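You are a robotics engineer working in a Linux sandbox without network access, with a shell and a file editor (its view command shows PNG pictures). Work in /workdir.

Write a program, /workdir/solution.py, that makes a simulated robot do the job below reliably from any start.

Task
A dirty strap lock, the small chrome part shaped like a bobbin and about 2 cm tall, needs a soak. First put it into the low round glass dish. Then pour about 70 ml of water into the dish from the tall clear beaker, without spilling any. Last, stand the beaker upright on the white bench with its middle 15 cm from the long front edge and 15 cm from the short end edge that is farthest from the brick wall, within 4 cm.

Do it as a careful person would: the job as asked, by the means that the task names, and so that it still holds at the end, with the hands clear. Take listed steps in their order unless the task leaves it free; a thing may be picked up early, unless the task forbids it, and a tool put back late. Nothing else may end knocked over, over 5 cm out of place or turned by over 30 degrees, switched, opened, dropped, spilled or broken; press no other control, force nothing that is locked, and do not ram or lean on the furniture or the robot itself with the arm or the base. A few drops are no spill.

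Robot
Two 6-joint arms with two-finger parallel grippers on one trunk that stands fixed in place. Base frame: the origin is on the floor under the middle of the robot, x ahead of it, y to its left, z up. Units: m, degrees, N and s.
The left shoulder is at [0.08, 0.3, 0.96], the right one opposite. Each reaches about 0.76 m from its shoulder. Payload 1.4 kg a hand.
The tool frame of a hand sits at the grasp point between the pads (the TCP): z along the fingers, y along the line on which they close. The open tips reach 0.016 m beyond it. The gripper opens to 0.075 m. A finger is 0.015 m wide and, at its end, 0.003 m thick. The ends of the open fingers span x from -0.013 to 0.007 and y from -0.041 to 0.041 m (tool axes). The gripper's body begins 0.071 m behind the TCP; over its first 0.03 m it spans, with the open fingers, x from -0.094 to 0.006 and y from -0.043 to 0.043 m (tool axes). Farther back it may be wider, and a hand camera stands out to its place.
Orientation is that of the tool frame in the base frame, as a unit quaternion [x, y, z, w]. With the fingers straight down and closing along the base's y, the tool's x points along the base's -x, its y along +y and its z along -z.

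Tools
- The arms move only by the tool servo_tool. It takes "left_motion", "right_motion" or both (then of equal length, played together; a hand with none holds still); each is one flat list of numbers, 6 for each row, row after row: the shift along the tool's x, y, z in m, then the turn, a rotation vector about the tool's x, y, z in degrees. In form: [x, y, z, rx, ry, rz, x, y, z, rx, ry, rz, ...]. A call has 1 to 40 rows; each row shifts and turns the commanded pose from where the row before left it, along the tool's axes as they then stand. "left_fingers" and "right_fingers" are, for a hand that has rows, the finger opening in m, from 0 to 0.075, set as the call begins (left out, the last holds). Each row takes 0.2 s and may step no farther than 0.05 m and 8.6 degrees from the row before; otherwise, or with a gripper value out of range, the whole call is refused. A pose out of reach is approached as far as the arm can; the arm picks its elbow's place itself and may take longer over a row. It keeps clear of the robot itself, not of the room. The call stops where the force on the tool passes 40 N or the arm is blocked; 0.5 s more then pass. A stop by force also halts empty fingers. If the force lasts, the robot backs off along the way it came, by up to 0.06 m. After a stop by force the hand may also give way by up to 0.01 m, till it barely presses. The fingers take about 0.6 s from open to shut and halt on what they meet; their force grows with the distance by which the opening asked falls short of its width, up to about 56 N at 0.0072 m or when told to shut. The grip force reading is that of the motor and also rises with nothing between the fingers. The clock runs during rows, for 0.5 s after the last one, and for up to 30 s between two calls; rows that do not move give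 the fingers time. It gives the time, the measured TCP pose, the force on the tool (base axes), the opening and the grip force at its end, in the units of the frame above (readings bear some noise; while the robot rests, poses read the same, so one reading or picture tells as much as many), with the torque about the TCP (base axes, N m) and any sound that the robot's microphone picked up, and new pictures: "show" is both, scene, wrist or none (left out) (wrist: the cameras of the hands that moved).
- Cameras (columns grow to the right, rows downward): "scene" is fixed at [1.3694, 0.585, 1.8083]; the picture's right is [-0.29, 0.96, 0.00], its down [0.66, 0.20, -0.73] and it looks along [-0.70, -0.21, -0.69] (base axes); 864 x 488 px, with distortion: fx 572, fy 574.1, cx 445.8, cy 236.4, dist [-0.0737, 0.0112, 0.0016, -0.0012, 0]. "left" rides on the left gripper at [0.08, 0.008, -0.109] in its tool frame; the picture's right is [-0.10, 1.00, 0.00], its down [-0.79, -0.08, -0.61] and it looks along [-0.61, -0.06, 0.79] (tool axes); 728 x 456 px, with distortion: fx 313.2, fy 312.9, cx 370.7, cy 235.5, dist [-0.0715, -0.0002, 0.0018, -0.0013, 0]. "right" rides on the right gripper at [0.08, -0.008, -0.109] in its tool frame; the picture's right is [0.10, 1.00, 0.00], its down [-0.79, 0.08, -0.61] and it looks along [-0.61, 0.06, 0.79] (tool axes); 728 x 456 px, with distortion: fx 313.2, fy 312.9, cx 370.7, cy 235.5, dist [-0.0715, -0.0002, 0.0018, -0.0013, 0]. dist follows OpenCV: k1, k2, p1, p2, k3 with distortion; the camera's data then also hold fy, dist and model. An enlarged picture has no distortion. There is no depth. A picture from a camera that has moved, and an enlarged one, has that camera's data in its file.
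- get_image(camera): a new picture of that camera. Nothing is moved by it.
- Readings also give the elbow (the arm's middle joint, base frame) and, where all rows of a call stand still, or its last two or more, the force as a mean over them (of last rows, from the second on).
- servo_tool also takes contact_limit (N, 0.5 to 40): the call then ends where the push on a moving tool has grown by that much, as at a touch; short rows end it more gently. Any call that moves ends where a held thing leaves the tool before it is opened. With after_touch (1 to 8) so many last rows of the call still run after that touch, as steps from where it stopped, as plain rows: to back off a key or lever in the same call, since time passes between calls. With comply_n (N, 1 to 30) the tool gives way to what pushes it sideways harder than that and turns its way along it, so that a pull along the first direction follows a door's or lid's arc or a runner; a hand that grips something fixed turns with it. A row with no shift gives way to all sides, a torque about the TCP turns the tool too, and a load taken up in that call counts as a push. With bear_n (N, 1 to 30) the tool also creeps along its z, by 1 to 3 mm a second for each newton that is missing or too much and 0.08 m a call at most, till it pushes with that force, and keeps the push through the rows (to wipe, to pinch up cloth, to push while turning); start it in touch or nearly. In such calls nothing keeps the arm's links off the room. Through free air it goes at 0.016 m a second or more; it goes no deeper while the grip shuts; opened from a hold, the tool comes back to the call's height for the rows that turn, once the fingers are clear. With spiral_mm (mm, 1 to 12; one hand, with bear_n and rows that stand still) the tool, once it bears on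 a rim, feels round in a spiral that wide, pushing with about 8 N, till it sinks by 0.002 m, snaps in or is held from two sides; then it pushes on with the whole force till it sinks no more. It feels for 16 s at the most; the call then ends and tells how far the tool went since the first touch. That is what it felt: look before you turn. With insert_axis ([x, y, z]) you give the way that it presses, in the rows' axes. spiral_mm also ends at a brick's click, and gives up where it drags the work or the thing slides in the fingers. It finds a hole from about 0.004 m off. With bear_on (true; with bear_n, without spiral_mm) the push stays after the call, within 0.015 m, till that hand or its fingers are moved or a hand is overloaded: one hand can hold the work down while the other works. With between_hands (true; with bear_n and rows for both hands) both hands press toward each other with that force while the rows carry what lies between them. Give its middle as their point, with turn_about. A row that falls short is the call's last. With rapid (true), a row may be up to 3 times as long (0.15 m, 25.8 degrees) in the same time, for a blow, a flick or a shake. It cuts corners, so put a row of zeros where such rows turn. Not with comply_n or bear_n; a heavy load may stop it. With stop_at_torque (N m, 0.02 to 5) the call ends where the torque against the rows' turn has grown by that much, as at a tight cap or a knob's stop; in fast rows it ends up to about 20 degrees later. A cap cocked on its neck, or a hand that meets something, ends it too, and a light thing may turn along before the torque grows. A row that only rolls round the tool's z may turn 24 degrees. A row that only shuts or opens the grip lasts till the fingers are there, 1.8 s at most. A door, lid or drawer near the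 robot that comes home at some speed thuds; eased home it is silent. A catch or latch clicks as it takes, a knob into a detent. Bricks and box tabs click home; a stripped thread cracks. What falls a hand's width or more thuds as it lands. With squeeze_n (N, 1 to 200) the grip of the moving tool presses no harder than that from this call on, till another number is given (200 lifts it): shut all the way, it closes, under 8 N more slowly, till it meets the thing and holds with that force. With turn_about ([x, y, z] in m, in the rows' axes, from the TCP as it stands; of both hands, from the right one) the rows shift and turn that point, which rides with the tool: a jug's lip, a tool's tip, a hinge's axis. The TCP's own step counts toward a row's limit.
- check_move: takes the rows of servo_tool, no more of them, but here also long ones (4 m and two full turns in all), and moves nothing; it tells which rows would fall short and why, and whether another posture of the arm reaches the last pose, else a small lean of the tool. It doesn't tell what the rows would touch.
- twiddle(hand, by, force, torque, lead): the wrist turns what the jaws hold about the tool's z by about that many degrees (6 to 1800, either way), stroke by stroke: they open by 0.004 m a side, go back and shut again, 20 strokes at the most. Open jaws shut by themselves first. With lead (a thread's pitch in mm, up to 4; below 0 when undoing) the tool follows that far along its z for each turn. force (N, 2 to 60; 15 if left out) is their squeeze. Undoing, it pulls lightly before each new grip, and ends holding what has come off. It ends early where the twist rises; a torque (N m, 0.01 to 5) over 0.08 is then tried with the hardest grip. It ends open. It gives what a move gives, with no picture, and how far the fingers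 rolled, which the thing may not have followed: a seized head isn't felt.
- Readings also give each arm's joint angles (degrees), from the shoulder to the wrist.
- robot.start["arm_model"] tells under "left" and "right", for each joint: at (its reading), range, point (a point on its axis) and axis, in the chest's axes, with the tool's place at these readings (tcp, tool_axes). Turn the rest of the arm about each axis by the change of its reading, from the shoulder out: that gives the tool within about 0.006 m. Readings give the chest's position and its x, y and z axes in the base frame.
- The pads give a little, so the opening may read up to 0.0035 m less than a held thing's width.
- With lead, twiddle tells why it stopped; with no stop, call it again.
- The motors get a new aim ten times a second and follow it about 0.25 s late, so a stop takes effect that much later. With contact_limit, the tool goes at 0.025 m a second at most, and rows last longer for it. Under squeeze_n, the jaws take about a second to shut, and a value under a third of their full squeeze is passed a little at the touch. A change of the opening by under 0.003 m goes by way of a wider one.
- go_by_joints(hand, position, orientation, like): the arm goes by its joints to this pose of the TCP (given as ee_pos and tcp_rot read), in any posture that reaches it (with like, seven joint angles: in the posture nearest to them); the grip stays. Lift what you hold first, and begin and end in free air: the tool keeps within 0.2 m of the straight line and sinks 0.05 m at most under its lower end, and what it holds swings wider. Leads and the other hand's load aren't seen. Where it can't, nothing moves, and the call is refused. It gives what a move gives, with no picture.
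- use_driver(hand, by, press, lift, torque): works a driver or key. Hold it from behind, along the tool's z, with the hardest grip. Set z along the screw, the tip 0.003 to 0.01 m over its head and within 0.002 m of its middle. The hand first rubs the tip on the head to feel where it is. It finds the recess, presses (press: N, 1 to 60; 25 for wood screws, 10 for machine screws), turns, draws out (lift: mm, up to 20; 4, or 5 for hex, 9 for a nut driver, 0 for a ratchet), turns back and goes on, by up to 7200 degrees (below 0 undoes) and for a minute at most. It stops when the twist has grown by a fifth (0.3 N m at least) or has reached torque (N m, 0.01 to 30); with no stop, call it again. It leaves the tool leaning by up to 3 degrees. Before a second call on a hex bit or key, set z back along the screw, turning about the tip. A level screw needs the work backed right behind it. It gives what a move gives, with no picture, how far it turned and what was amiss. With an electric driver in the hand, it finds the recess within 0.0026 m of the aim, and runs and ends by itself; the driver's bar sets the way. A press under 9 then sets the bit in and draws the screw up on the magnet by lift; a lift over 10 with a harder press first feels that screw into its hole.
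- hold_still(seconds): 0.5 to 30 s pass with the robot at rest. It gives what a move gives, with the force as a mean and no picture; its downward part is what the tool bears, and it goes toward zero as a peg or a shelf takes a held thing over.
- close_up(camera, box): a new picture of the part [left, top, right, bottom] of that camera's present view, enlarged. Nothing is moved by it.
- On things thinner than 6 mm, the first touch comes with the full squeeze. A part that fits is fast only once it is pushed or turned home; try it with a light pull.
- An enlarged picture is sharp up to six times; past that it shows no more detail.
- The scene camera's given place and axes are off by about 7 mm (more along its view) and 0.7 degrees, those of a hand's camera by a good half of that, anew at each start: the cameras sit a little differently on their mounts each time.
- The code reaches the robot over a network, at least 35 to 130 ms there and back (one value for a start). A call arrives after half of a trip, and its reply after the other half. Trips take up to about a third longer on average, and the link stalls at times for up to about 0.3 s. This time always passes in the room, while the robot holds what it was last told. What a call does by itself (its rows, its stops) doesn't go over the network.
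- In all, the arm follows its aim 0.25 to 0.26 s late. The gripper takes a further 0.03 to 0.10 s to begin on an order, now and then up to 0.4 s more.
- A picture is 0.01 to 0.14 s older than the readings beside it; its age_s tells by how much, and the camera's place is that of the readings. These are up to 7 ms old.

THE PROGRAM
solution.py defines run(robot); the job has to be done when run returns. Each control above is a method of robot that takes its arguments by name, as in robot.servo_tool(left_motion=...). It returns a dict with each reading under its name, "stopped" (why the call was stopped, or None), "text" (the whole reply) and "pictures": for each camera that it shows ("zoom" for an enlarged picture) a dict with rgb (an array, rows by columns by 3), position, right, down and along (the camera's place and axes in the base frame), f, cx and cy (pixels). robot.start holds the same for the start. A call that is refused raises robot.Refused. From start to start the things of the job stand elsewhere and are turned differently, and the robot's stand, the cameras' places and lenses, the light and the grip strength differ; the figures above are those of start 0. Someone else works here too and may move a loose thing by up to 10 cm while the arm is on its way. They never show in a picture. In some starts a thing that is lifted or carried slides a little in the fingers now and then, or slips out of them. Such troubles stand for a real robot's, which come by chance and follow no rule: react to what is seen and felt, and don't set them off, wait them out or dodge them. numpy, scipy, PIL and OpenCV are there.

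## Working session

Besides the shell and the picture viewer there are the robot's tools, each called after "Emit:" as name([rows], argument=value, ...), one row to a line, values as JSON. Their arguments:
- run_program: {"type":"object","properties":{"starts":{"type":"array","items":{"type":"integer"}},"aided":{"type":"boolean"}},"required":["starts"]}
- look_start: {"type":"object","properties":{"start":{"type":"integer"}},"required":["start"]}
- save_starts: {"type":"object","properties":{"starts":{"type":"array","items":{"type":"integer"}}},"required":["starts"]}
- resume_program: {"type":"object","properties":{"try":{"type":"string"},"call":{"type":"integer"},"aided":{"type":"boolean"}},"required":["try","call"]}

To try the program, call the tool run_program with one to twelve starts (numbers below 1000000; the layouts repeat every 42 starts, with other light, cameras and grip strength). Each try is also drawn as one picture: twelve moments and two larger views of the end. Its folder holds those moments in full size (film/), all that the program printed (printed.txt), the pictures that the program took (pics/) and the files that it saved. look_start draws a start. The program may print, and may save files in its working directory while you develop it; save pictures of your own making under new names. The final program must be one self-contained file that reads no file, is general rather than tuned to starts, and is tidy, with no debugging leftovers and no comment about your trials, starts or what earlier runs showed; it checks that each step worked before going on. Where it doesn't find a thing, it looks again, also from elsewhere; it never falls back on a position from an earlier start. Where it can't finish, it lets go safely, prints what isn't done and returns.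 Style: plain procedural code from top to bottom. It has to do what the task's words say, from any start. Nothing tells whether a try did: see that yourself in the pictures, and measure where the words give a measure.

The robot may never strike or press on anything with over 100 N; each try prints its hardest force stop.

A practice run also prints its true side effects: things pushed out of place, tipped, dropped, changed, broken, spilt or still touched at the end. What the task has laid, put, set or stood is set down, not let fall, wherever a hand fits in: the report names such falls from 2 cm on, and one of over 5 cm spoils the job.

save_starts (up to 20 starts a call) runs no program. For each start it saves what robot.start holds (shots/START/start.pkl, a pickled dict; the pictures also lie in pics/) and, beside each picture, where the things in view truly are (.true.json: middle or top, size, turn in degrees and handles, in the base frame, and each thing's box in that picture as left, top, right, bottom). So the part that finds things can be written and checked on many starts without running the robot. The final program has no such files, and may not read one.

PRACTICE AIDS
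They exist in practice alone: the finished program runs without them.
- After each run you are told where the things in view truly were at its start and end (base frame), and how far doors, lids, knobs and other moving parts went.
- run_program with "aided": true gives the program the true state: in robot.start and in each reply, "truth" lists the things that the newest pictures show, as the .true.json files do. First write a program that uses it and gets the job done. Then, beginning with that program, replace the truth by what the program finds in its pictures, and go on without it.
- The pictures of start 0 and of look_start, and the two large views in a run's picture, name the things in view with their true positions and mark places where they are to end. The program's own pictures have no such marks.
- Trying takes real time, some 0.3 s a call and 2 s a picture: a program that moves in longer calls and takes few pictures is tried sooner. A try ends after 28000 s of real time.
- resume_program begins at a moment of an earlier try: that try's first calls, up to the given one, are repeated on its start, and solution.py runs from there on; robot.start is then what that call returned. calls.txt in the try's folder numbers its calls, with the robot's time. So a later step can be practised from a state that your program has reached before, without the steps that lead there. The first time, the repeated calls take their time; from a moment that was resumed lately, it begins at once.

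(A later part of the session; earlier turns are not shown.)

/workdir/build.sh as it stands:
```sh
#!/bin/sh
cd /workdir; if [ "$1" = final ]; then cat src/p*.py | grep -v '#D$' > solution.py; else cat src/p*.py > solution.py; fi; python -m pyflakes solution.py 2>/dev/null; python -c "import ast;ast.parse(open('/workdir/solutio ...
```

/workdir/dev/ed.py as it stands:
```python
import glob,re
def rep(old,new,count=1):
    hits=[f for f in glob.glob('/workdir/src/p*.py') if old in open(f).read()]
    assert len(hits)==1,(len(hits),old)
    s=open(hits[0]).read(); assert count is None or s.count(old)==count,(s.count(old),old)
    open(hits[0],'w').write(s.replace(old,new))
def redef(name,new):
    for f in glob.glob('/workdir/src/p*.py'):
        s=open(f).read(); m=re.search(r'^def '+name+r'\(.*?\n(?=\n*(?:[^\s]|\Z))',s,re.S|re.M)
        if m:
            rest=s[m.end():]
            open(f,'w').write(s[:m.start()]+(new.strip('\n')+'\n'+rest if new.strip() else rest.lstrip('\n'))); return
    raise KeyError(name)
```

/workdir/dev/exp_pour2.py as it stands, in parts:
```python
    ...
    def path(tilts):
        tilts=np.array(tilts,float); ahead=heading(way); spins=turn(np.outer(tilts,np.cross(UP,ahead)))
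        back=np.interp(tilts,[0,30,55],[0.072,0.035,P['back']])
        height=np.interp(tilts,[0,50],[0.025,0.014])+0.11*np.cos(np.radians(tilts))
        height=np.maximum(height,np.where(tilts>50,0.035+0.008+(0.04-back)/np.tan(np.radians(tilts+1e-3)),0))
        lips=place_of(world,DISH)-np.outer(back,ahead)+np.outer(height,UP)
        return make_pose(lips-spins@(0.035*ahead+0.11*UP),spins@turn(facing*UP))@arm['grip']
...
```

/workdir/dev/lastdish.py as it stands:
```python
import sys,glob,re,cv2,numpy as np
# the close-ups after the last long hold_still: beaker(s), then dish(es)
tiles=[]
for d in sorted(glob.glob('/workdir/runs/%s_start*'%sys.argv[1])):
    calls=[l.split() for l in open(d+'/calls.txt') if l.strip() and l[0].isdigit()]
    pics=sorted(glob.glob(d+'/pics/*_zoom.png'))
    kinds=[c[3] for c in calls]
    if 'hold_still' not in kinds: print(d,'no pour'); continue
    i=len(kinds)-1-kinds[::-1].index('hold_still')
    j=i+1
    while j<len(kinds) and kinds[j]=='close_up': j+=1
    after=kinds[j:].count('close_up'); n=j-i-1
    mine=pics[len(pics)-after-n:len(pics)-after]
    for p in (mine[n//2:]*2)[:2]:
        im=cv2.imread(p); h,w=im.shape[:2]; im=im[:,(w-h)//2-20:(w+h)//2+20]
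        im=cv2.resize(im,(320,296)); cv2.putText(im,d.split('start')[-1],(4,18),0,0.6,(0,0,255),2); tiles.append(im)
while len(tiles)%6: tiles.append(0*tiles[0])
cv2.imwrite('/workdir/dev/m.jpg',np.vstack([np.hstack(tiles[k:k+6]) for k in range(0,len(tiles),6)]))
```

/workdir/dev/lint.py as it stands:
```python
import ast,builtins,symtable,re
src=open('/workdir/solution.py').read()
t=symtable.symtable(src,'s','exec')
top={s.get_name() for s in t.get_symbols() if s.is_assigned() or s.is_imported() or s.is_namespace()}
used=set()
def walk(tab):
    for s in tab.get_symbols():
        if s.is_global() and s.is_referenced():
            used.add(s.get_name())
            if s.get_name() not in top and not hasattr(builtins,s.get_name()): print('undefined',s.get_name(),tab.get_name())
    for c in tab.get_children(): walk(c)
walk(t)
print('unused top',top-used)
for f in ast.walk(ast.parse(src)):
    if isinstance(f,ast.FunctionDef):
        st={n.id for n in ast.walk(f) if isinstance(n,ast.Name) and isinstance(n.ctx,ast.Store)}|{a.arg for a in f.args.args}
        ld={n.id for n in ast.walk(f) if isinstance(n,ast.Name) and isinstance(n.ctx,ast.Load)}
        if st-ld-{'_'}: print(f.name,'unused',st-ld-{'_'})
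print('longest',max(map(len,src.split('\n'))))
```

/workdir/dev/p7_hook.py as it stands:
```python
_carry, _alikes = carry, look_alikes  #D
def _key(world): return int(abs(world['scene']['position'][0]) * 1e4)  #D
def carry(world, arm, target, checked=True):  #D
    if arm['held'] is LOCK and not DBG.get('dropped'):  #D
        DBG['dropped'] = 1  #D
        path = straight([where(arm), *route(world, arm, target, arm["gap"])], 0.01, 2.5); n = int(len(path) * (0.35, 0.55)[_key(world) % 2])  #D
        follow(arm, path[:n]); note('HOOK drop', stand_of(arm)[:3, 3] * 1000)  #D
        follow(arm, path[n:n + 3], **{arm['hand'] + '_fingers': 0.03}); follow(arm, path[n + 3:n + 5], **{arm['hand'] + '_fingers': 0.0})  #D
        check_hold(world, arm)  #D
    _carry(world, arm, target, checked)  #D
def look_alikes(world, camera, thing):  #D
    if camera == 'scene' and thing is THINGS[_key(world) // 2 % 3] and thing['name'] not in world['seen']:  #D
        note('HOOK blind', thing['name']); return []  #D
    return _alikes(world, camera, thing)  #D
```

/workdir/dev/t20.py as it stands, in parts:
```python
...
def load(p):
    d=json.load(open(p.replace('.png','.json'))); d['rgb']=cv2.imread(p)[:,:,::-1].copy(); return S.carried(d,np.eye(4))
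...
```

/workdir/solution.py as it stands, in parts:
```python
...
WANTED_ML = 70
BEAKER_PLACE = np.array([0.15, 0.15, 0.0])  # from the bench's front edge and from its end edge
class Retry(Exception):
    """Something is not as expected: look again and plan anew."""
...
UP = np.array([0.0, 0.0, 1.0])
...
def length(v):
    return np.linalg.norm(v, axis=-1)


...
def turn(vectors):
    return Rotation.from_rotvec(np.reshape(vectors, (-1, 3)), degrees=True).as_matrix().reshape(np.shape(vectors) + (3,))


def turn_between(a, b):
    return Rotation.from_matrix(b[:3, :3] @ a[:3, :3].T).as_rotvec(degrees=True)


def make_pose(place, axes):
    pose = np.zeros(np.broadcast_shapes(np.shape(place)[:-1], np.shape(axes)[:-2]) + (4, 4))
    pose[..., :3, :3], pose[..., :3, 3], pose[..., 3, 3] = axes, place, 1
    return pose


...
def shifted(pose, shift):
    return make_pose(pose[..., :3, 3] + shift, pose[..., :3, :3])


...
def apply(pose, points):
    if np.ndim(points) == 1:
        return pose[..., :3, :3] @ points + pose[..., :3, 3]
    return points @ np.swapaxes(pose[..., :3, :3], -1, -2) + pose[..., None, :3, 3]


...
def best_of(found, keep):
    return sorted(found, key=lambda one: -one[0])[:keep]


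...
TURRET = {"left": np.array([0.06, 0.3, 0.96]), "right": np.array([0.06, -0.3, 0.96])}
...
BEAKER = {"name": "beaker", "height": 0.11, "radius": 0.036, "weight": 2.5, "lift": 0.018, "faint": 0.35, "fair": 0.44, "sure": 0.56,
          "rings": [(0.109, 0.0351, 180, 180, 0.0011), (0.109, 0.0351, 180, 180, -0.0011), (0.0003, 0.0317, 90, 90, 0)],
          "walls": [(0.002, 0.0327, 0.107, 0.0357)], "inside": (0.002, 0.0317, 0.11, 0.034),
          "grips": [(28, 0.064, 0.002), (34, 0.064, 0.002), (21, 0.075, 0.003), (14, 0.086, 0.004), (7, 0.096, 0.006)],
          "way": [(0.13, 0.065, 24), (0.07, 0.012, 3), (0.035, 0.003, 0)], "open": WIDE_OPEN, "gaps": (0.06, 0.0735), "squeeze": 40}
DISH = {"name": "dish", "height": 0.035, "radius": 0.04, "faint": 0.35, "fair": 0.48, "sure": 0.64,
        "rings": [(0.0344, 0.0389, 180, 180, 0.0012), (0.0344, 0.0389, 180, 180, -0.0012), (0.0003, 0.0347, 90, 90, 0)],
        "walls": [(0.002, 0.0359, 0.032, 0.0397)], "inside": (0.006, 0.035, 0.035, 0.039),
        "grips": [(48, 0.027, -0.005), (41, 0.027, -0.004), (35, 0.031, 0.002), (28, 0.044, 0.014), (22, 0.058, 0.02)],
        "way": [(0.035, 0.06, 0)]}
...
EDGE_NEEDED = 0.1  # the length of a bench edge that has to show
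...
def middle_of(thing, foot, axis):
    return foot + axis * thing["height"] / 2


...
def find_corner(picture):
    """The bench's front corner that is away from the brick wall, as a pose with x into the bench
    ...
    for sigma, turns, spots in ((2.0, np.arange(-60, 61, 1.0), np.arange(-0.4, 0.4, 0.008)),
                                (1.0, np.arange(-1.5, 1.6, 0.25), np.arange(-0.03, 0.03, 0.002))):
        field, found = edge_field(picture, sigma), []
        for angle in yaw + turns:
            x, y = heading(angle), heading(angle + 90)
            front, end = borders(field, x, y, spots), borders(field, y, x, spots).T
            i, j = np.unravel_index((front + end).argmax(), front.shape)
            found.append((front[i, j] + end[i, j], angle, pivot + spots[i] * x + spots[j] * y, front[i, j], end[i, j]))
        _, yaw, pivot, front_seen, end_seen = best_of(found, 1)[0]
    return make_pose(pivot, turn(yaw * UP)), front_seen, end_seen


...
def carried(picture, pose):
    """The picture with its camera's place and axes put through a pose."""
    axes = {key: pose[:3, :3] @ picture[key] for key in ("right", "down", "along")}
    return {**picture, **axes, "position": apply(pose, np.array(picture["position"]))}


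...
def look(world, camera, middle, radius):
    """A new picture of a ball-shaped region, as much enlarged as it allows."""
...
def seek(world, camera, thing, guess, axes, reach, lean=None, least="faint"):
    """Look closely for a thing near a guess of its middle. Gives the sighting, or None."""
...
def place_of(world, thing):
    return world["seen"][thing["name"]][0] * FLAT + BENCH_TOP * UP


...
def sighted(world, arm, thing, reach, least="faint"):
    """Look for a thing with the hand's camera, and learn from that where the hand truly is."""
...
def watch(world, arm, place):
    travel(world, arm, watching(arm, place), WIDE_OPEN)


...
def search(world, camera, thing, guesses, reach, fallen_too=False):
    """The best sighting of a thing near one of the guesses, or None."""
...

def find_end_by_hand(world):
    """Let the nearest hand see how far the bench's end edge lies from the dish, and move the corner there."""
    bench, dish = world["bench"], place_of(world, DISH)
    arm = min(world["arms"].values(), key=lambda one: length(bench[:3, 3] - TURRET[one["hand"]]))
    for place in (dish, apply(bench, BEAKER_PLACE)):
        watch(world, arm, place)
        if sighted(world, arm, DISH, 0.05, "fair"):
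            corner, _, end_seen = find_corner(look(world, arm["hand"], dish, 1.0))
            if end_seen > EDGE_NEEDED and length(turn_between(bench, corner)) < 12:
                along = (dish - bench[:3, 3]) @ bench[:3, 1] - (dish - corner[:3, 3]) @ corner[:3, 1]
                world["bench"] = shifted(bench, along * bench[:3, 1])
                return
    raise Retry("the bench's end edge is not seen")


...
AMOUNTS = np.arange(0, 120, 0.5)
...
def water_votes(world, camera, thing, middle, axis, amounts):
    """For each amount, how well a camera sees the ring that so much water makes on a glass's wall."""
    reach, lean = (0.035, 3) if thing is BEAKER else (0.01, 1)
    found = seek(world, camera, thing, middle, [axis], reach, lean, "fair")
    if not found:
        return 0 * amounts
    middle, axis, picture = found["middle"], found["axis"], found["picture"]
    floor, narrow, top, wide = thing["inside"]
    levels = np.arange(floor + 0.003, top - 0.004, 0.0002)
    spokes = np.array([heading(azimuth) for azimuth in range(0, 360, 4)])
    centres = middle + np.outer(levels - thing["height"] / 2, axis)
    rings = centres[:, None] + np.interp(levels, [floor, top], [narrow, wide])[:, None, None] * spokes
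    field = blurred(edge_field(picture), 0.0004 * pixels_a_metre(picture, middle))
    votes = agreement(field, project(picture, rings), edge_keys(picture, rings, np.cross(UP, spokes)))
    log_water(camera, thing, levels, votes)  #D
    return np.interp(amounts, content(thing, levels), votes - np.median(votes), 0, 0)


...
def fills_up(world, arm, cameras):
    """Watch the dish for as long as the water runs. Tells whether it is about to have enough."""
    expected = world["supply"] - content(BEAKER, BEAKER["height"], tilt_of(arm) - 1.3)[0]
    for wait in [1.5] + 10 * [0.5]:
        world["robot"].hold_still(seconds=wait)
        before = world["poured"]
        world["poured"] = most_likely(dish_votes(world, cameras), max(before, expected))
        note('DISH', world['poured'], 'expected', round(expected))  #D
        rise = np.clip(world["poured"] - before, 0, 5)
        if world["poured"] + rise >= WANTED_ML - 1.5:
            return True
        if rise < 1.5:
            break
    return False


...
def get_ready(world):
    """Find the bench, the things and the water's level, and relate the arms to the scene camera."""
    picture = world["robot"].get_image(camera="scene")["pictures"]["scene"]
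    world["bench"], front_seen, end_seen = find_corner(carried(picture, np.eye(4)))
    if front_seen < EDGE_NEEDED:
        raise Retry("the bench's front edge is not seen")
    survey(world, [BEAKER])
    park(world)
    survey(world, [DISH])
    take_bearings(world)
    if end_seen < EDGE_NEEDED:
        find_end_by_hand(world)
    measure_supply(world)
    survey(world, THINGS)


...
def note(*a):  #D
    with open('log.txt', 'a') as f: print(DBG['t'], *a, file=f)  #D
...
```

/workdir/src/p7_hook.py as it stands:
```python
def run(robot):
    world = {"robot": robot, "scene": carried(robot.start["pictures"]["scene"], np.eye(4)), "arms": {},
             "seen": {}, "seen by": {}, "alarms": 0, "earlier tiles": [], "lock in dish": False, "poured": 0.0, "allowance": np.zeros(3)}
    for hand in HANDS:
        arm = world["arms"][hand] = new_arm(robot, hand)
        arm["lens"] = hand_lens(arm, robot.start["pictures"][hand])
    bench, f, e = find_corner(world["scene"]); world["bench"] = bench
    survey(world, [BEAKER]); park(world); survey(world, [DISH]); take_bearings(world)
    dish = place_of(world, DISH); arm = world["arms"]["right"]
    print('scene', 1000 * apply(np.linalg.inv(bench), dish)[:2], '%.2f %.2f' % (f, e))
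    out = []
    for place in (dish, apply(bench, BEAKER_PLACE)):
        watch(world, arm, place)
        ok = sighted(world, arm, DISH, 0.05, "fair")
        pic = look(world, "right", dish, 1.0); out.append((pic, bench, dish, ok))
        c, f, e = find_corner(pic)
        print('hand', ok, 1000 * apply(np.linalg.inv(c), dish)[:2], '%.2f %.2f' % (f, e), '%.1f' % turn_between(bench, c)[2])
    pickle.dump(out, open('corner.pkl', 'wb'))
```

Emit:
run_program(starts=[333,315,313,308,331,334,319,301,314,332,316,303])

```text
start 333: the program ran to its end; ended at 36 s after 26 calls; force stops 0; side effects: none; picture: runs/041_start333/film.png
truly, at the start (base frame, m): chrome strap lock middle [0.514, 0.133, 0.952], turned 29.0 degrees; glass cleaning dish middle [0.586, 0.121, 0.958], turned -93.0 degrees; beaker of water middle [0.57, 0.351, 0.995], turned -158.0 degrees; bench front strip top [0.565, 0.33, 0.94], turned 0.0 degrees
truly, at the end (base frame, m): chrome strap lock middle [0.514, 0.133, 0.952], turned 29.0 degrees; glass cleaning dish middle [0.586, 0.121, 0.958], turned -93.0 degrees; beaker of water middle [0.57, 0.351, 0.995], turned -158.0 degrees; bench front strip top [0.565, 0.33, 0.94], turned 0.0 degrees
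scene [154.4 377.1] 0.77 0.03
hand True [152.1 391.3] 0.74 0.75 -0.5
hand True [152.6 391.7] 0.66 0.84 -0.2

start 315: the program ran to its end; ended at 36 s after 26 calls; force stops 0; side effects: none; picture: runs/041_start315/film.png
truly, at the start (base frame, m): chrome strap lock middle [0.467, 0.131, 0.952], turned 62.0 degrees; glass cleaning dish middle [0.578, 0.143, 0.958], turned -51.0 degrees; beaker of water middle [0.592, 0.293, 0.995], turned 64.0 degrees; bench front strip top [0.565, 0.33, 0.94], turned 0.0 degrees
truly, at the end (base frame, m): chrome strap lock middle [0.467, 0.131, 0.952], turned 62.0 degrees; glass cleaning dish middle [0.578, 0.143, 0.958], turned -51.0 degrees; beaker of water middle [0.592, 0.293, 0.995], turned 64.0 degrees; bench front strip top [0.565, 0.33, 0.94], turned 0.0 degrees
scene [146.1 404. ] 0.79 0.04
hand True [145.2 416.6] 0.71 0.81 2.7
hand True [143.7 413.2] 0.58 0.88 2.7

start 313: the program ran to its end; ended at 36 s after 26 calls; force stops 0; side effects: none; picture: runs/041_start313/film.png
truly, at the start (base frame, m): chrome strap lock middle [0.614, 0.107, 0.952], turned 142.0 degrees; glass cleaning dish middle [0.657, 0.209, 0.958], turned 64.0 degrees; beaker of water middle [0.597, 0.349, 0.995], turned -52.0 degrees; bench front strip top [0.615, 0.33, 0.94], turned 0.0 degrees
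truly, at the end (base frame, m): chrome strap lock middle [0.614, 0.107, 0.952], turned 142.0 degrees; glass cleaning dish middle [0.657, 0.209, 0.958], turned 64.0 degrees; beaker of water middle [0.597, 0.349, 0.995], turned -52.0 degrees; bench front strip top [0.615, 0.33, 0.94], turned 0.0 degrees
scene [173.3 468.4] 0.86 0.11
hand True [170.5 481.4] 0.74 0.77 1.8
hand True [172.1 480. ] 0.62 0.86 1.5

start 308: the program ran to its end; ended at 36 s after 26 calls; force stops 0; side effects: none; picture: runs/041_start308/film.png
truly, at the start (base frame, m): chrome strap lock middle [0.515, -0.017, 0.952], turned -110.0 degrees; glass cleaning dish middle [0.599, -0.109, 0.958], turned -113.0 degrees; beaker of water middle [0.626, 0.296, 0.995], turned -156.0 degrees; bench front strip top [0.565, 0.23, 0.94], turned 0.0 degrees; dusting brush middle [0.72, -0.18, 0.948], turned 90.0 degrees
truly, at the end (base frame, m): chrome strap lock middle [0.515, -0.017, 0.952], turned -110.0 degrees; glass cleaning dish middle [0.599, -0.109, 0.958], turned -113.0 degrees; beaker of water middle [0.626, 0.296, 0.995], turned -156.0 degrees; bench front strip top [0.565, 0.23, 0.94], turned 0.0 degrees
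scene [167.5 271.4] 0.16 0.65
hand True [165.7 264.3] 0.66 0.87 -0.7
hand True [164.8 263.7] 0.43 0.87 -0.5

start 331: the program ran to its end; ended at 34 s after 26 calls; force stops 0; side effects: none; picture: runs/041_start331/film.png
truly, at the start (base frame, m): chrome strap lock middle [0.658, 0.245, 0.952], turned 20.0 degrees; glass cleaning dish middle [0.489, 0.074, 0.958], turned -87.0 degrees; beaker of water middle [0.497, 0.247, 0.995], turned 126.0 degrees; bench front strip top [0.565, 0.33, 0.94], turned 0.0 degrees
truly, at the end (base frame, m): chrome strap lock middle [0.658, 0.245, 0.952], turned 20.0 degrees; glass cleaning dish middle [0.489, 0.074, 0.958], turned -87.0 degrees; beaker of water middle [0.497, 0.247, 0.995], turned 126.0 degrees; bench front strip top [0.565, 0.33, 0.94], turned 0.0 degrees
scene [ 57.2 336.3] 0.80 0.16
hand True [ 55.1 346.4] 0.75 0.47 3.2
hand True [ 55.1 344.4] 0.49 0.85 3.2

start 334: the program ran to its end; ended at 37 s after 26 calls; force stops 0; side effects: none; picture: runs/041_start334/film.png
truly, at the start (base frame, m): chrome strap lock middle [0.499, 0.206, 0.952], turned -27.0 degrees; glass cleaning dish middle [0.588, 0.187, 0.958], turned -175.0 degrees; beaker of water middle [0.587, 0.319, 0.995], turned 19.0 degrees
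truly, at the end (base frame, m): chrome strap lock middle [0.499, 0.206, 0.952], turned -27.0 degrees; glass cleaning dish middle [0.588, 0.187, 0.958], turned -175.0 degrees; beaker of water middle [0.587, 0.319, 0.995], turned 19.0 degrees; bench front strip top [0.565, 0.33, 0.94], turned 0.0 degrees
scene [157.9 455.2] 0.80 0.16
hand True [153.4 458.7] 0.70 0.77 -0.3
hand True [155.3 460. ] 0.57 0.84 0.0

start 319: the program ran to its end; ended at 35 s after 26 calls; force stops 0; side effects: none; picture: runs/041_start319/film.png
truly, at the start (base frame, m): chrome strap lock middle [0.468, 0.141, 0.952], turned -149.0 degrees; glass cleaning dish middle [0.562, 0.02, 0.958], turned 43.0 degrees; beaker of water middle [0.618, 0.23, 0.995], turned 58.0 degrees; bench front strip top [0.565, 0.33, 0.94], turned 0.0 degrees
truly, at the end (base frame, m): chrome strap lock middle [0.468, 0.141, 0.952], turned -149.0 degrees; glass cleaning dish middle [0.562, 0.02, 0.958], turned 43.0 degrees; beaker of water middle [0.618, 0.23, 0.995], turned 58.0 degrees; bench front strip top [0.565, 0.33, 0.94], turned 0.0 degrees
scene [130.2 286.2] 0.78 0.17
hand True [127.9 292.1] 0.77 0.85 2.2
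hand True [128.7 292.7] 0.52 0.85 2.0

start 301: the program ran to its end; ended at 38 s after 26 calls; force stops 0; side effects: none; picture: runs/041_start301/film.png
truly, at the start (base frame, m): chrome strap lock middle [0.655, 0.128, 0.952], turned 154.0 degrees; glass cleaning dish middle [0.598, 0.03, 0.958], turned -26.0 degrees; beaker of water middle [0.519, 0.169, 0.995], turned -130.0 degrees; bench front strip top [0.565, 0.28, 0.94], turned 0.0 degrees
truly, at the end (base frame, m): chrome strap lock middle [0.655, 0.128, 0.952], turned 154.0 degrees; glass cleaning dish middle [0.598, 0.03, 0.958], turned -26.0 degrees; beaker of water middle [0.519, 0.169, 0.995], turned -130.0 degrees; bench front strip top [0.565, 0.28, 0.94], turned 0.0 degrees
scene [167.7 350.9] 0.87 0.18
hand True [164.2 354.8] 0.79 0.55 3.5
hand True [163.  352.7] 0.48 0.84 3.2

start 314: the program ran to its end; ended at 34 s after 24 calls; force stops 0; side effects: none; picture: runs/041_start314/film.png
truly, at the start (base frame, m): chrome strap lock middle [0.547, 0.005, 0.952], turned 148.0 degrees; glass cleaning dish middle [0.578, -0.166, 0.958], turned 64.0 degrees; beaker of water middle [0.768, 0.133, 0.995], turned 117.0 degrees; bench front strip top [0.774, 0.117, 0.94], turned -45.0 degrees; open-ended spanner middle [0.521, -0.42, 0.941], turned -40.0 degrees; dusting brush middle [0.594, -0.283, 0.948], turned 45.0 degrees
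truly, at the end (base frame, m): chrome strap lock middle [0.547, 0.005, 0.952], turned 148.0 degrees; glass cleaning dish middle [0.578, -0.166, 0.958], turned 64.0 degrees; beaker of water middle [0.768, 0.133, 0.995], turned 117.0 degrees; bench front strip top [0.774, 0.117, 0.94], turned -45.0 degrees; open-ended spanner middle [0.521, -0.42, 0.941], turned -40.0 degrees; dusting brush middle [0.594, -0.283, 0.948], turned 45.0 degrees
scene [193.3 257.8] 0.80 0.59
hand True [193.5 260.9] 0.56 0.52 2.0
hand True [194.1 259.4] 0.55 0.51 1.3

start 332: the program ran to its end; ended at 31 s after 24 calls; force stops 0; side effects: none; picture: runs/041_start332/film.png
truly, at the start (base frame, m): chrome strap lock middle [0.532, -0.01, 0.952], turned 3.0 degrees; glass cleaning dish middle [0.453, -0.081, 0.958], turned -62.0 degrees; beaker of water middle [0.56, 0.247, 0.995], turned 101.0 degrees; bench front strip top [0.465, 0.23, 0.94], turned 0.0 degrees; open-ended spanner middle [0.665, -0.329, 0.941], turned 5.0 degrees; red lead plug middle [0.68, 0.542, 0.947], turned 0.0 degrees
truly, at the end (base frame, m): chrome strap lock middle [0.532, -0.01, 0.952], turned 3.0 degrees; glass cleaning dish middle [0.453, -0.081, 0.958], turned -62.0 degrees; beaker of water middle [0.56, 0.247, 0.995], turned 101.0 degrees; bench front strip top [0.465, 0.23, 0.94], turned 0.0 degrees; open-ended spanner middle [0.665, -0.329, 0.941], turned 5.0 degrees; dusting brush middle [0.62, -0.18, 0.948], turned 90.0 degrees; red lead plug middle [0.68, 0.542, 0.947], turned 0.0 degrees
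scene [122.2 292.1] 0.82 0.27
hand True [120.3 289.7] 0.45 0.65 -0.3
hand True [114.9 290.9] -0.01 0.78 -0.3

start 316: the program ran to its end; ended at 37 s after 26 calls; force stops 0; side effects: none; picture: runs/041_start316/film.png
truly, at the start (base frame, m): chrome strap lock middle [0.674, 0.096, 0.952], turned -135.0 degrees; glass cleaning dish middle [0.662, -0.097, 0.958], turned -41.0 degrees; beaker of water middle [0.802, 0.166, 0.995], turned 47.0 degrees; bench front strip top [0.715, 0.18, 0.94], turned 0.0 degrees
truly, at the end (base frame, m): chrome strap lock middle [0.674, 0.096, 0.952], turned -135.0 degrees; glass cleaning dish middle [0.662, -0.097, 0.958], turned -41.0 degrees; beaker of water middle [0.802, 0.166, 0.995], turned 47.0 degrees; bench front strip top [0.715, 0.18, 0.94], turned 0.0 degrees
scene [ 80.  314.1] 0.87 0.31
hand True [ 78.6 326.4] 0.85 0.79 -0.2
hand True [ 77.6 326.1] 0.65 0.80 -0.5

start 303: the program ran to its end; ended at 38 s after 26 calls; force stops 0; side effects: none; picture: runs/041_start303/film.png
truly, at the start (base frame, m): chrome strap lock middle [0.528, 0.015, 0.952], turned 19.0 degrees; glass cleaning dish middle [0.623, -0.108, 0.958], turned 143.0 degrees; beaker of water middle [0.66, 0.01, 0.995], turned -179.0 degrees; bench front strip top [0.615, 0.08, 0.94], turned 0.0 degrees
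truly, at the end (base frame, m): chrome strap lock middle [0.528, 0.015, 0.952], turned 19.0 degrees; glass cleaning dish middle [0.623, -0.108, 0.958], turned 143.0 degrees; beaker of water middle [0.66, 0.01, 0.995], turned -179.0 degrees; bench front strip top [0.615, 0.08, 0.94], turned 0.0 degrees
scene [144.1 417.1] 0.86 0.61
hand True [139.2 413. ] 0.85 0.86 1.0
hand True [139.1 418.4] 0.51 0.57 1.2
```

```bash
cd /workdir; rm src/p7_hook.py; cd dev; cat > e61.py <<'E'
from ed import *
rep('''        _, yaw, pivot, front_seen, end_seen = best_of(found, 1)[0]
    return make_pose(pivot, turn(yaw * UP)), front_seen, end_seen''','''        _, yaw, pivot, *edges_seen = best_of(found, 1)[0]
    return make_pose(pivot, turn(yaw * UP)), np.array(edges_seen)''')
rep('''    world["bench"], front_seen, end_seen = find_corner(carried(picture, np.eye(4)))
    if front_seen < EDGE_NEEDED:
        raise Retry("the bench's front edge is not seen")
''','''    world["bench"], edges_seen = find_corner(carried(picture, np.eye(4)))
    if edges_seen.max() < EDGE_NEEDED:
        raise Retry("the bench's edges are not seen")
''')
rep('''    if end_seen < EDGE_NEEDED:
        find_end_by_hand(world)
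''','''    if edges_seen.min() < EDGE_NEEDED:
        complete_corner(world, edges_seen)
''')
redef('find_end_by_hand','''
def complete_corner(world, edges_seen):
    """Let the nearest hand see how far from the dish that edge of the bench lies of which the scene camera shows too little."""
    bench, dish, missing = world["bench"], place_of(world, DISH), edges_seen.argmin()
    arm = min(world["arms"].values(), key=lambda one: length(bench[:3, 3] - TURRET[one["hand"]]))
    for place in (dish, apply(bench, BEAKER_PLACE)):
        watch(world, arm, place)
        if sighted(world, arm, DISH, 0.05, "fair"):
            corner, seen_by_hand = find_corner(look(world, arm["hand"], dish, 1.0))
            note('CORNER', edges_seen * 100, seen_by_hand * 100, turn_between(bench, corner))  #D
            if seen_by_hand[missing] > EDGE_NEEDED and length(turn_between(bench, corner)) < 12:
                error = apply(np.linalg.inv(bench), dish) - apply(np.linalg.inv(corner), dish)
                world["bench"] = shifted(bench, error[missing] * bench[:3, missing])
                return
    raise Retry("the bench's corner is not seen")
''')
E
python e61.py; cd ..; ./build.sh final; cat > dev/t21.py <<'E'
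import sys,glob,pickle,re,cv2,numpy as np
sys.path.insert(0,'/workdir')
import solution as S
for d in sorted(glob.glob('/workdir/runs/0[23][0-9]_start*')):
    if int(d.split('/')[-1][:3])<27 or not glob.glob(d+'/fits'): continue
    L=open(d+'/log.txt').read().split('\n'); out=[]; pend=[]; any_=False
    for l in L:
        m=re.search(r'#(\d+) (\w+) dish ([\d.]+)/',l)
        if m: pend.append(m); pend=pend[-2:]
        elif ' DISH ' in l:
            s=''
            for m in pend:
                if 0.33<float(m[3])<0.48:
                    f=pickle.load(open(d+'/fits/%03d.pkl'%int(m[1]),'rb')); p=f['picture']; p['rgb']=cv2.imdecode(p['rgb'],1); sh=p['rgb'].shape[:2]; p['hidden']=np.unpackbits(p['hidden'])[:sh[0]*sh[1]].reshape(sh)>0
                    S.seek=lambda *a,**k: dict(middle=S.middle_of(S.DISH,f['foot'],f['axis']),axis=f['axis'],picture=p)
                    v=S.water_votes(None,0,S.DISH,0,0,S.AMOUNTS+3); s+='(%s%s:%.0f/%.2f)'%(m[2][0],m[3][1:],S.AMOUNTS[v.argmax()],v.max()); any_=True
            out.append(s+l.split()[2]); pend=[]
    if any_: print(d.split('/')[-1],' '.join(out[-7:]),'=>',re.findall(r'(\d+) ml have',open(d+'/printed.txt').read()))
E
python dev/t21.py
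```

```text
1485 solution.py
028_start128 (r.47:49/0.45)54.5 (r.46:52/0.47)54.5 (r.44:60/0.39)60.0 (r.44:60/0.39)60.0 (r.41:61/0.37)63.5 (r.41:60/0.35)63.5 67.5 => ['66']
028_start134 (s.40:46/0.15)45.5 (s.43:49/0.17)54.5 (s.42:53/0.14)54.0 (s.37:54/0.10)57.0 (s.37:57/0.12)56.5 (s.37:60/0.14)63.0 (s.37:66/0.16)66.0 => ['68']
028_start136 55.0 56.0 59.5 61.0 62.5 62.5 (s.34:68/0.19)66.0 => ['68']
028_start139 (s.42:40/0.43)40.5 49.5 51.5 52.5 (s.34:59/0.23)58.0 (s.34:60/0.22)59.0 65.0 => ['66']
029_start180 (s.36:51/0.23)49.0 (s.36:52/0.21)48.5 (s.39:52/0.26)49.5 55.5 57.5 58.0 64.0 => ['65']
036_start236 (s.45:54/0.15)50.5 (s.45:54/0.28)52.5 (s.45:56/0.26)53.5 (s.43:64/0.22)58.0 (s.43:68/0.21)60.0 (s.43:68/0.22)60.5 66.5 => ['72']
037_start218 (l.46:57/0.35)54.5 (l.47:58/0.32)54.5 (l.41:66/0.37)60.0 (l.42:68/0.34)60.0 (l.44:70/0.36)63.5 (l.44:72/0.39)63.5 (s.34:74/0.13)67.5 => ['79']
037_start259 (s.40:39/0.16)42.0 (s.37:48/0.18)52.0 (s.38:50/0.17)54.5 (s.37:52/0.15)55.5 61.0 61.5 67.5 => ['68']
037_start260 (l.44:56/0.37)54.5 (l.44:56/0.39)54.5 60.0 60.0 (l.39:68/0.29)63.5 (l.38:70/0.26)63.5 67.5 => ['73']
037_start265 (s.34:52/0.32)50.0 (s.34:62/0.29)60.0 (s.35:63/0.29)62.5 (s.35:64/0.29)63.5 (s.35:64/0.26)63.5 (s.34:64/0.28)63.5 70.5 => ['72']
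037_start293 54.0 60.5 62.0 62.0 64.0 65.0 72.0 => ['74']
```

```bash
cd /workdir/dev; cat > e62.py <<'E'
from ed import *
rep('''    reach, lean = (0.035, 3) if thing is BEAKER else (0.01, 1)
    found = seek(world, camera, thing, middle, [axis], reach, lean, "fair")''','''    reach, lean, least = (0.035, 3, "fair") if thing is BEAKER else (0.01, 1, "faint")
    found = seek(world, camera, thing, middle, [axis], reach, lean, least)''')
rep('if world["poured"] + rise >= WANTED_ML - 1.5:','if world["poured"] + rise / 2 >= WANTED_ML - 3.5:')
E
python e62.py; cd ..; ls src; ./build.sh final; python dev/lint.py; diff dev/final_v1.py solution.py | grep -c '^[<>]'
```

```text
p1_motion.py
p2_vision.py
p3_look.py
p4_plan.py
p5_task.py
p6_debug.py
1485 solution.py
unused top {'run'}
longest 139
43
```

Emit:
run_program(starts=[333,336,337,338,339,340,341,342,343,344,345,346])

```text
start 333: the program ran to its end; ended at 249 s after 199 calls; force stops 0; side effects: none; picture: runs/042_start333/film.png
truly, at the start (base frame, m): chrome strap lock middle [0.514, 0.133, 0.952], turned 29.0 degrees; glass cleaning dish middle [0.586, 0.121, 0.958], turned -93.0 degrees; beaker of water middle [0.57, 0.351, 0.995], turned -158.0 degrees; bench front strip top [0.565, 0.33, 0.94], turned 0.0 degrees
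truly, at the end (base frame, m): chrome strap lock middle [0.588, 0.123, 0.956], turned 20.0 degrees; glass cleaning dish middle [0.586, 0.121, 0.958], turned -93.0 degrees; beaker of water middle [0.583, -0.117, 0.995], turned 151.0 degrees; bench front strip top [0.565, 0.33, 0.94], turned 0.0 degrees
The beaker holds 181 ml
74 ml have been poured
Done

start 336: the program ran to its end; ended at 336 s after 254 calls; force stops 0; side effects: none; picture: runs/042_start336/film.png
truly, at the start (base frame, m): chrome strap lock middle [0.672, 0.16, 0.952], turned 163.0 degrees; glass cleaning dish middle [0.625, 0.031, 0.958], turned 33.0 degrees; beaker of water middle [0.636, 0.274, 0.995], turned -97.0 degrees; bench front strip top [0.665, 0.33, 0.94], turned 0.0 degrees
truly, at the end (base frame, m): chrome strap lock middle [0.623, 0.03, 0.956], turned 142.0 degrees; glass cleaning dish middle [0.625, 0.031, 0.958], turned 33.0 degrees; beaker of water middle [0.687, -0.115, 0.995], turned -139.0 degrees; bench front strip top [0.665, 0.33, 0.94], turned 0.0 degrees
The beaker holds 181 ml
Looking again: the beaker has slid in the fingers
68 ml have been poured
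Looking again: the right arm stopped short (stopped in row 5 (right hand): the held thing left the tool; the commanded pose is now the measured one)
Looking again: the beaker has slid in the fingers
Done

start 337: the program ran to its end; ended at 205 s after 169 calls; force stops 0; side effects: none; picture: runs/042_start337/film.png
truly, at the start (base frame, m): chrome strap lock middle [0.524, 0.079, 0.952], turned 35.0 degrees; glass cleaning dish middle [0.534, -0.067, 0.958], turned -114.0 degrees; beaker of water middle [0.613, 0.08, 0.995], turned -156.0 degrees; bench front strip top [0.615, 0.18, 0.94], turned 0.0 degrees
truly, at the end (base frame, m): chrome strap lock middle [0.536, -0.064, 0.956], turned 33.0 degrees; glass cleaning dish middle [0.535, -0.067, 0.958], turned -114.0 degrees; beaker of water middle [0.633, -0.268, 0.995], turned 175.0 degrees; bench front strip top [0.615, 0.18, 0.94], turned 0.0 degrees
The beaker holds 182 ml
68 ml have been poured
Done

start 338: the program ran to its end; ended at 312 s after 244 calls; force stops 0; side effects: none; picture: runs/042_start338/film.png
truly, at the start (base frame, m): chrome strap lock middle [0.555, -0.029, 0.952], turned 138.0 degrees; glass cleaning dish middle [0.692, 0.029, 0.958], turned 42.0 degrees; beaker of water middle [0.59, 0.197, 0.995], turned 6.0 degrees; bench front strip top [0.615, 0.18, 0.94], turned 0.0 degrees
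truly, at the end (base frame, m): chrome strap lock middle [0.713, 0.039, 0.956], turned 56.0 degrees; glass cleaning dish middle [0.692, 0.029, 0.958], turned 42.0 degrees; beaker of water middle [0.634, -0.272, 0.995], turned -32.0 degrees; bench front strip top [0.615, 0.18, 0.94], turned 0.0 degrees
The beaker holds 180 ml
Looking again: the left hand doesn't see the strap lock where it was
68 ml have been poured
Done

start 339: the program ran to its end; ended at 253 s after 204 calls; force stops 0; side effects: none; picture: runs/042_start339/film.png
truly, at the start (base frame, m): chrome strap lock middle [0.445, 0.136, 0.952], turned 74.0 degrees; glass cleaning dish middle [0.501, -0.042, 0.958], turned -136.0 degrees; beaker of water middle [0.605, 0.222, 0.995], turned -41.0 degrees; bench front strip top [0.515, 0.28, 0.94], turned 0.0 degrees; open-ended spanner middle [0.715, -0.279, 0.941], turned 5.0 degrees; dusting brush middle [0.67, -0.13, 0.948], turned 90.0 degrees
truly, at the end (base frame, m): chrome strap lock middle [0.502, -0.046, 0.956], turned 62.0 degrees; glass cleaning dish middle [0.501, -0.042, 0.958], turned -136.0 degrees; beaker of water middle [0.532, -0.177, 0.995], turned -96.0 degrees; bench front strip top [0.515, 0.28, 0.94], turned 0.0 degrees
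truly, parts that move: amplifier power key slides from 0 (shut) to 2 (open) mm: -0 at the start, -0 to -0 on the way, -0 at the end; amplifier volume knob turns from 0 (shut) to 300 (open) degrees: 0 at the start, 0 to 0 on the way, 0 at the end
The beaker holds 181 ml
67 ml have been poured
Done

start 340: the program ran to its end; ended at 208 s after 175 calls; force stops 0; side effects: none; picture: runs/042_start340/film.png
truly, at the start (base frame, m): chrome strap lock middle [0.594, 0.227, 0.952], turned -79.0 degrees; glass cleaning dish middle [0.443, 0.118, 0.958], turned -82.0 degrees; beaker of water middle [0.493, 0.364, 0.995], turned -111.0 degrees; bench front strip top [0.515, 0.33, 0.94], turned 0.0 degrees; open-ended spanner middle [0.715, -0.229, 0.941], turned 5.0 degrees; dusting brush middle [0.67, -0.08, 0.948], turned 90.0 degrees
truly, at the end (base frame, m): glass cleaning dish middle [0.443, 0.118, 0.958], turned -82.0 degrees; beaker of water middle [0.538, -0.123, 0.995], turned -158.0 degrees; bench front strip top [0.515, 0.33, 0.94], turned 0.0 degrees
The beaker holds 181 ml
70 ml have been poured
Done

start 341: the program ran to its end; ended at 284 s after 264 calls; force stops 0; side effects: none; picture: runs/042_start341/film.png
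truly, at the start (base frame, m): chrome strap lock middle [0.443, 0.132, 0.952], turned 7.0 degrees; glass cleaning dish middle [0.489, -0.08, 0.958], turned -167.0 degrees; beaker of water middle [0.547, 0.217, 0.995], turned 74.0 degrees; bench front strip top [0.515, 0.18, 0.94], turned 0.0 degrees
truly, at the end (base frame, m): glass cleaning dish middle [0.489, -0.08, 0.958], turned -167.0 degrees; beaker of water middle [0.532, -0.267, 0.995], turned 23.0 degrees; bench front strip top [0.515, 0.18, 0.94], turned 0.0 degrees; dusting brush middle [0.67, -0.23, 0.948], turned 90.0 degrees; open-ended spanner middle [0.715, -0.379, 0.941], turned 5.0 degrees
The beaker holds 181 ml
Looking again: the right hand doesn't see the strap lock where it was
69 ml have been poured
Done

start 342: the program ran to its end; ended at 238 s after 194 calls; force stops 0; side effects: none; picture: runs/042_start342/film.png
truly, at the start (base frame, m): chrome strap lock middle [0.616, 0.222, 0.952], turned -110.0 degrees; glass cleaning dish middle [0.573, -0.015, 0.958], turned -112.0 degrees; beaker of water middle [0.505, 0.259, 0.995], turned -91.0 degrees; bench front strip top [0.565, 0.33, 0.94], turned 0.0 degrees
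truly, at the end (base frame, m): chrome strap lock middle [0.574, -0.016, 0.956], turned -169.0 degrees; glass cleaning dish middle [0.573, -0.015, 0.958], turned -112.0 degrees; beaker of water middle [0.581, -0.134, 0.995], turned -126.0 degrees; bench front strip top [0.565, 0.33, 0.94], turned 0.0 degrees
The beaker holds 182 ml
68 ml have been poured
Done

start 343: the program ran to its end; ended at 233 s after 182 calls; force stops 0; side effects: none; picture: runs/042_start343/film.png
truly, at the start (base frame, m): chrome strap lock middle [0.655, 0.128, 0.952], turned 154.0 degrees; glass cleaning dish middle [0.598, 0.03, 0.958], turned -26.0 degrees; beaker of water middle [0.519, 0.169, 0.995], turned -130.0 degrees; bench front strip top [0.565, 0.28, 0.94], turned 0.0 degrees
truly, at the end (base frame, m): glass cleaning dish middle [0.598, 0.03, 0.958], turned -26.0 degrees; beaker of water middle [0.58, -0.17, 0.995], turned -164.0 degrees; bench front strip top [0.565, 0.28, 0.94], turned 0.0 degrees
The beaker holds 181 ml
68 ml have been poured
Done

start 344: the program ran to its end; ended at 326 s after 249 calls; force stops 0; side effects: none; picture: runs/042_start344/film.png
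truly, at the start (base frame, m): chrome strap lock middle [0.61, 0.125, 0.952], turned -50.0 degrees; glass cleaning dish middle [0.697, -0.046, 0.958], turned -135.0 degrees; beaker of water middle [0.678, 0.242, 0.995], turned -170.0 degrees; bench front strip top [0.615, 0.18, 0.94], turned 0.0 degrees
truly, at the end (base frame, m): chrome strap lock middle [0.702, -0.053, 0.952], turned -59.0 degrees; glass cleaning dish middle [0.697, -0.046, 0.958], turned -135.0 degrees; beaker of water middle [0.632, -0.265, 0.995], turned 135.0 degrees; bench front strip top [0.615, 0.18, 0.94], turned 0.0 degrees
truly, parts that move: tuner input socket turns from 0 (shut) to 360 (open) degrees: 0 at the start, 0 to 0 on the way, 0 at the end; tuner power key slides from 0 (shut) to 2 (open) mm: -0 at the start, -0 to -0 on the way, -0 at the end; amplifier volume knob turns from 0 (shut) to 300 (open) degrees: 0 at the start, 0 to 0 on the way, 0 at the end; amplifier gain knob turns from 0 (shut) to 300 (open) degrees: 150 at the start, 150 to 150 on the way, 150 at the end; amplifier power key slides from 0 (shut) to 2 (open) mm: -0 at the start, -0 to -0 on the way, -0 at the end
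The beaker holds 180 ml
Looking again: the dish is not seen where it was
66 ml have been poured
Done

start 345: the program ran to its end; ended at 235 s after 188 calls; force stops 0; side effects: none; picture: runs/042_start345/film.png
truly, at the start (base frame, m): chrome strap lock middle [0.528, 0.015, 0.952], turned 19.0 degrees; glass cleaning dish middle [0.623, -0.108, 0.958], turned 143.0 degrees; beaker of water middle [0.66, 0.01, 0.995], turned -179.0 degrees; bench front strip top [0.615, 0.08, 0.94], turned 0.0 degrees
truly, at the end (base frame, m): chrome strap lock middle [0.627, -0.107, 0.956], turned 12.0 degrees; glass cleaning dish middle [0.623, -0.108, 0.958], turned 143.0 degrees; beaker of water middle [0.633, -0.37, 0.995], turned 147.0 degrees; bench front strip top [0.615, 0.08, 0.94], turned 0.0 degrees
The beaker holds 180 ml
68 ml have been poured
Done

start 346: the program ran to its end; ended at 260 s after 207 calls; force stops 0; side effects: none; picture: runs/042_start346/film.png
truly, at the start (base frame, m): chrome strap lock middle [0.54, 0.202, 0.952], turned -55.0 degrees; glass cleaning dish middle [0.559, 0.013, 0.958], turned -17.0 degrees; beaker of water middle [0.623, 0.237, 0.995], turned -62.0 degrees; bench front strip top [0.565, 0.23, 0.94], turned 0.0 degrees; dusting brush middle [0.72, -0.18, 0.948], turned 90.0 degrees
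truly, at the end (base frame, m): chrome strap lock middle [0.567, 0.008, 0.956], turned -84.0 degrees; glass cleaning dish middle [0.559, 0.013, 0.958], turned -17.0 degrees; beaker of water middle [0.592, -0.231, 0.995], turned -117.0 degrees; bench front strip top [0.565, 0.23, 0.94], turned 0.0 degrees
truly, parts that move: amplifier power key slides from 0 (shut) to 2 (open) mm: -0 at the start, -0 to -0 on the way, -0 at the end; amplifier volume knob turns from 0 (shut) to 300 (open) degrees: 0 at the start, 0 to 0 on the way, 0 at the end; tuner input socket turns from 0 (shut) to 360 (open) degrees: 0 at the start, 0 to 0 on the way, 0 at the end
The beaker holds 180 ml
70 ml have been poured
Looking again: the beaker has slid in the fingers
Done
```

```bash
cd /workdir; python dev/lastdish.py 042
```

```text
(no output)
```

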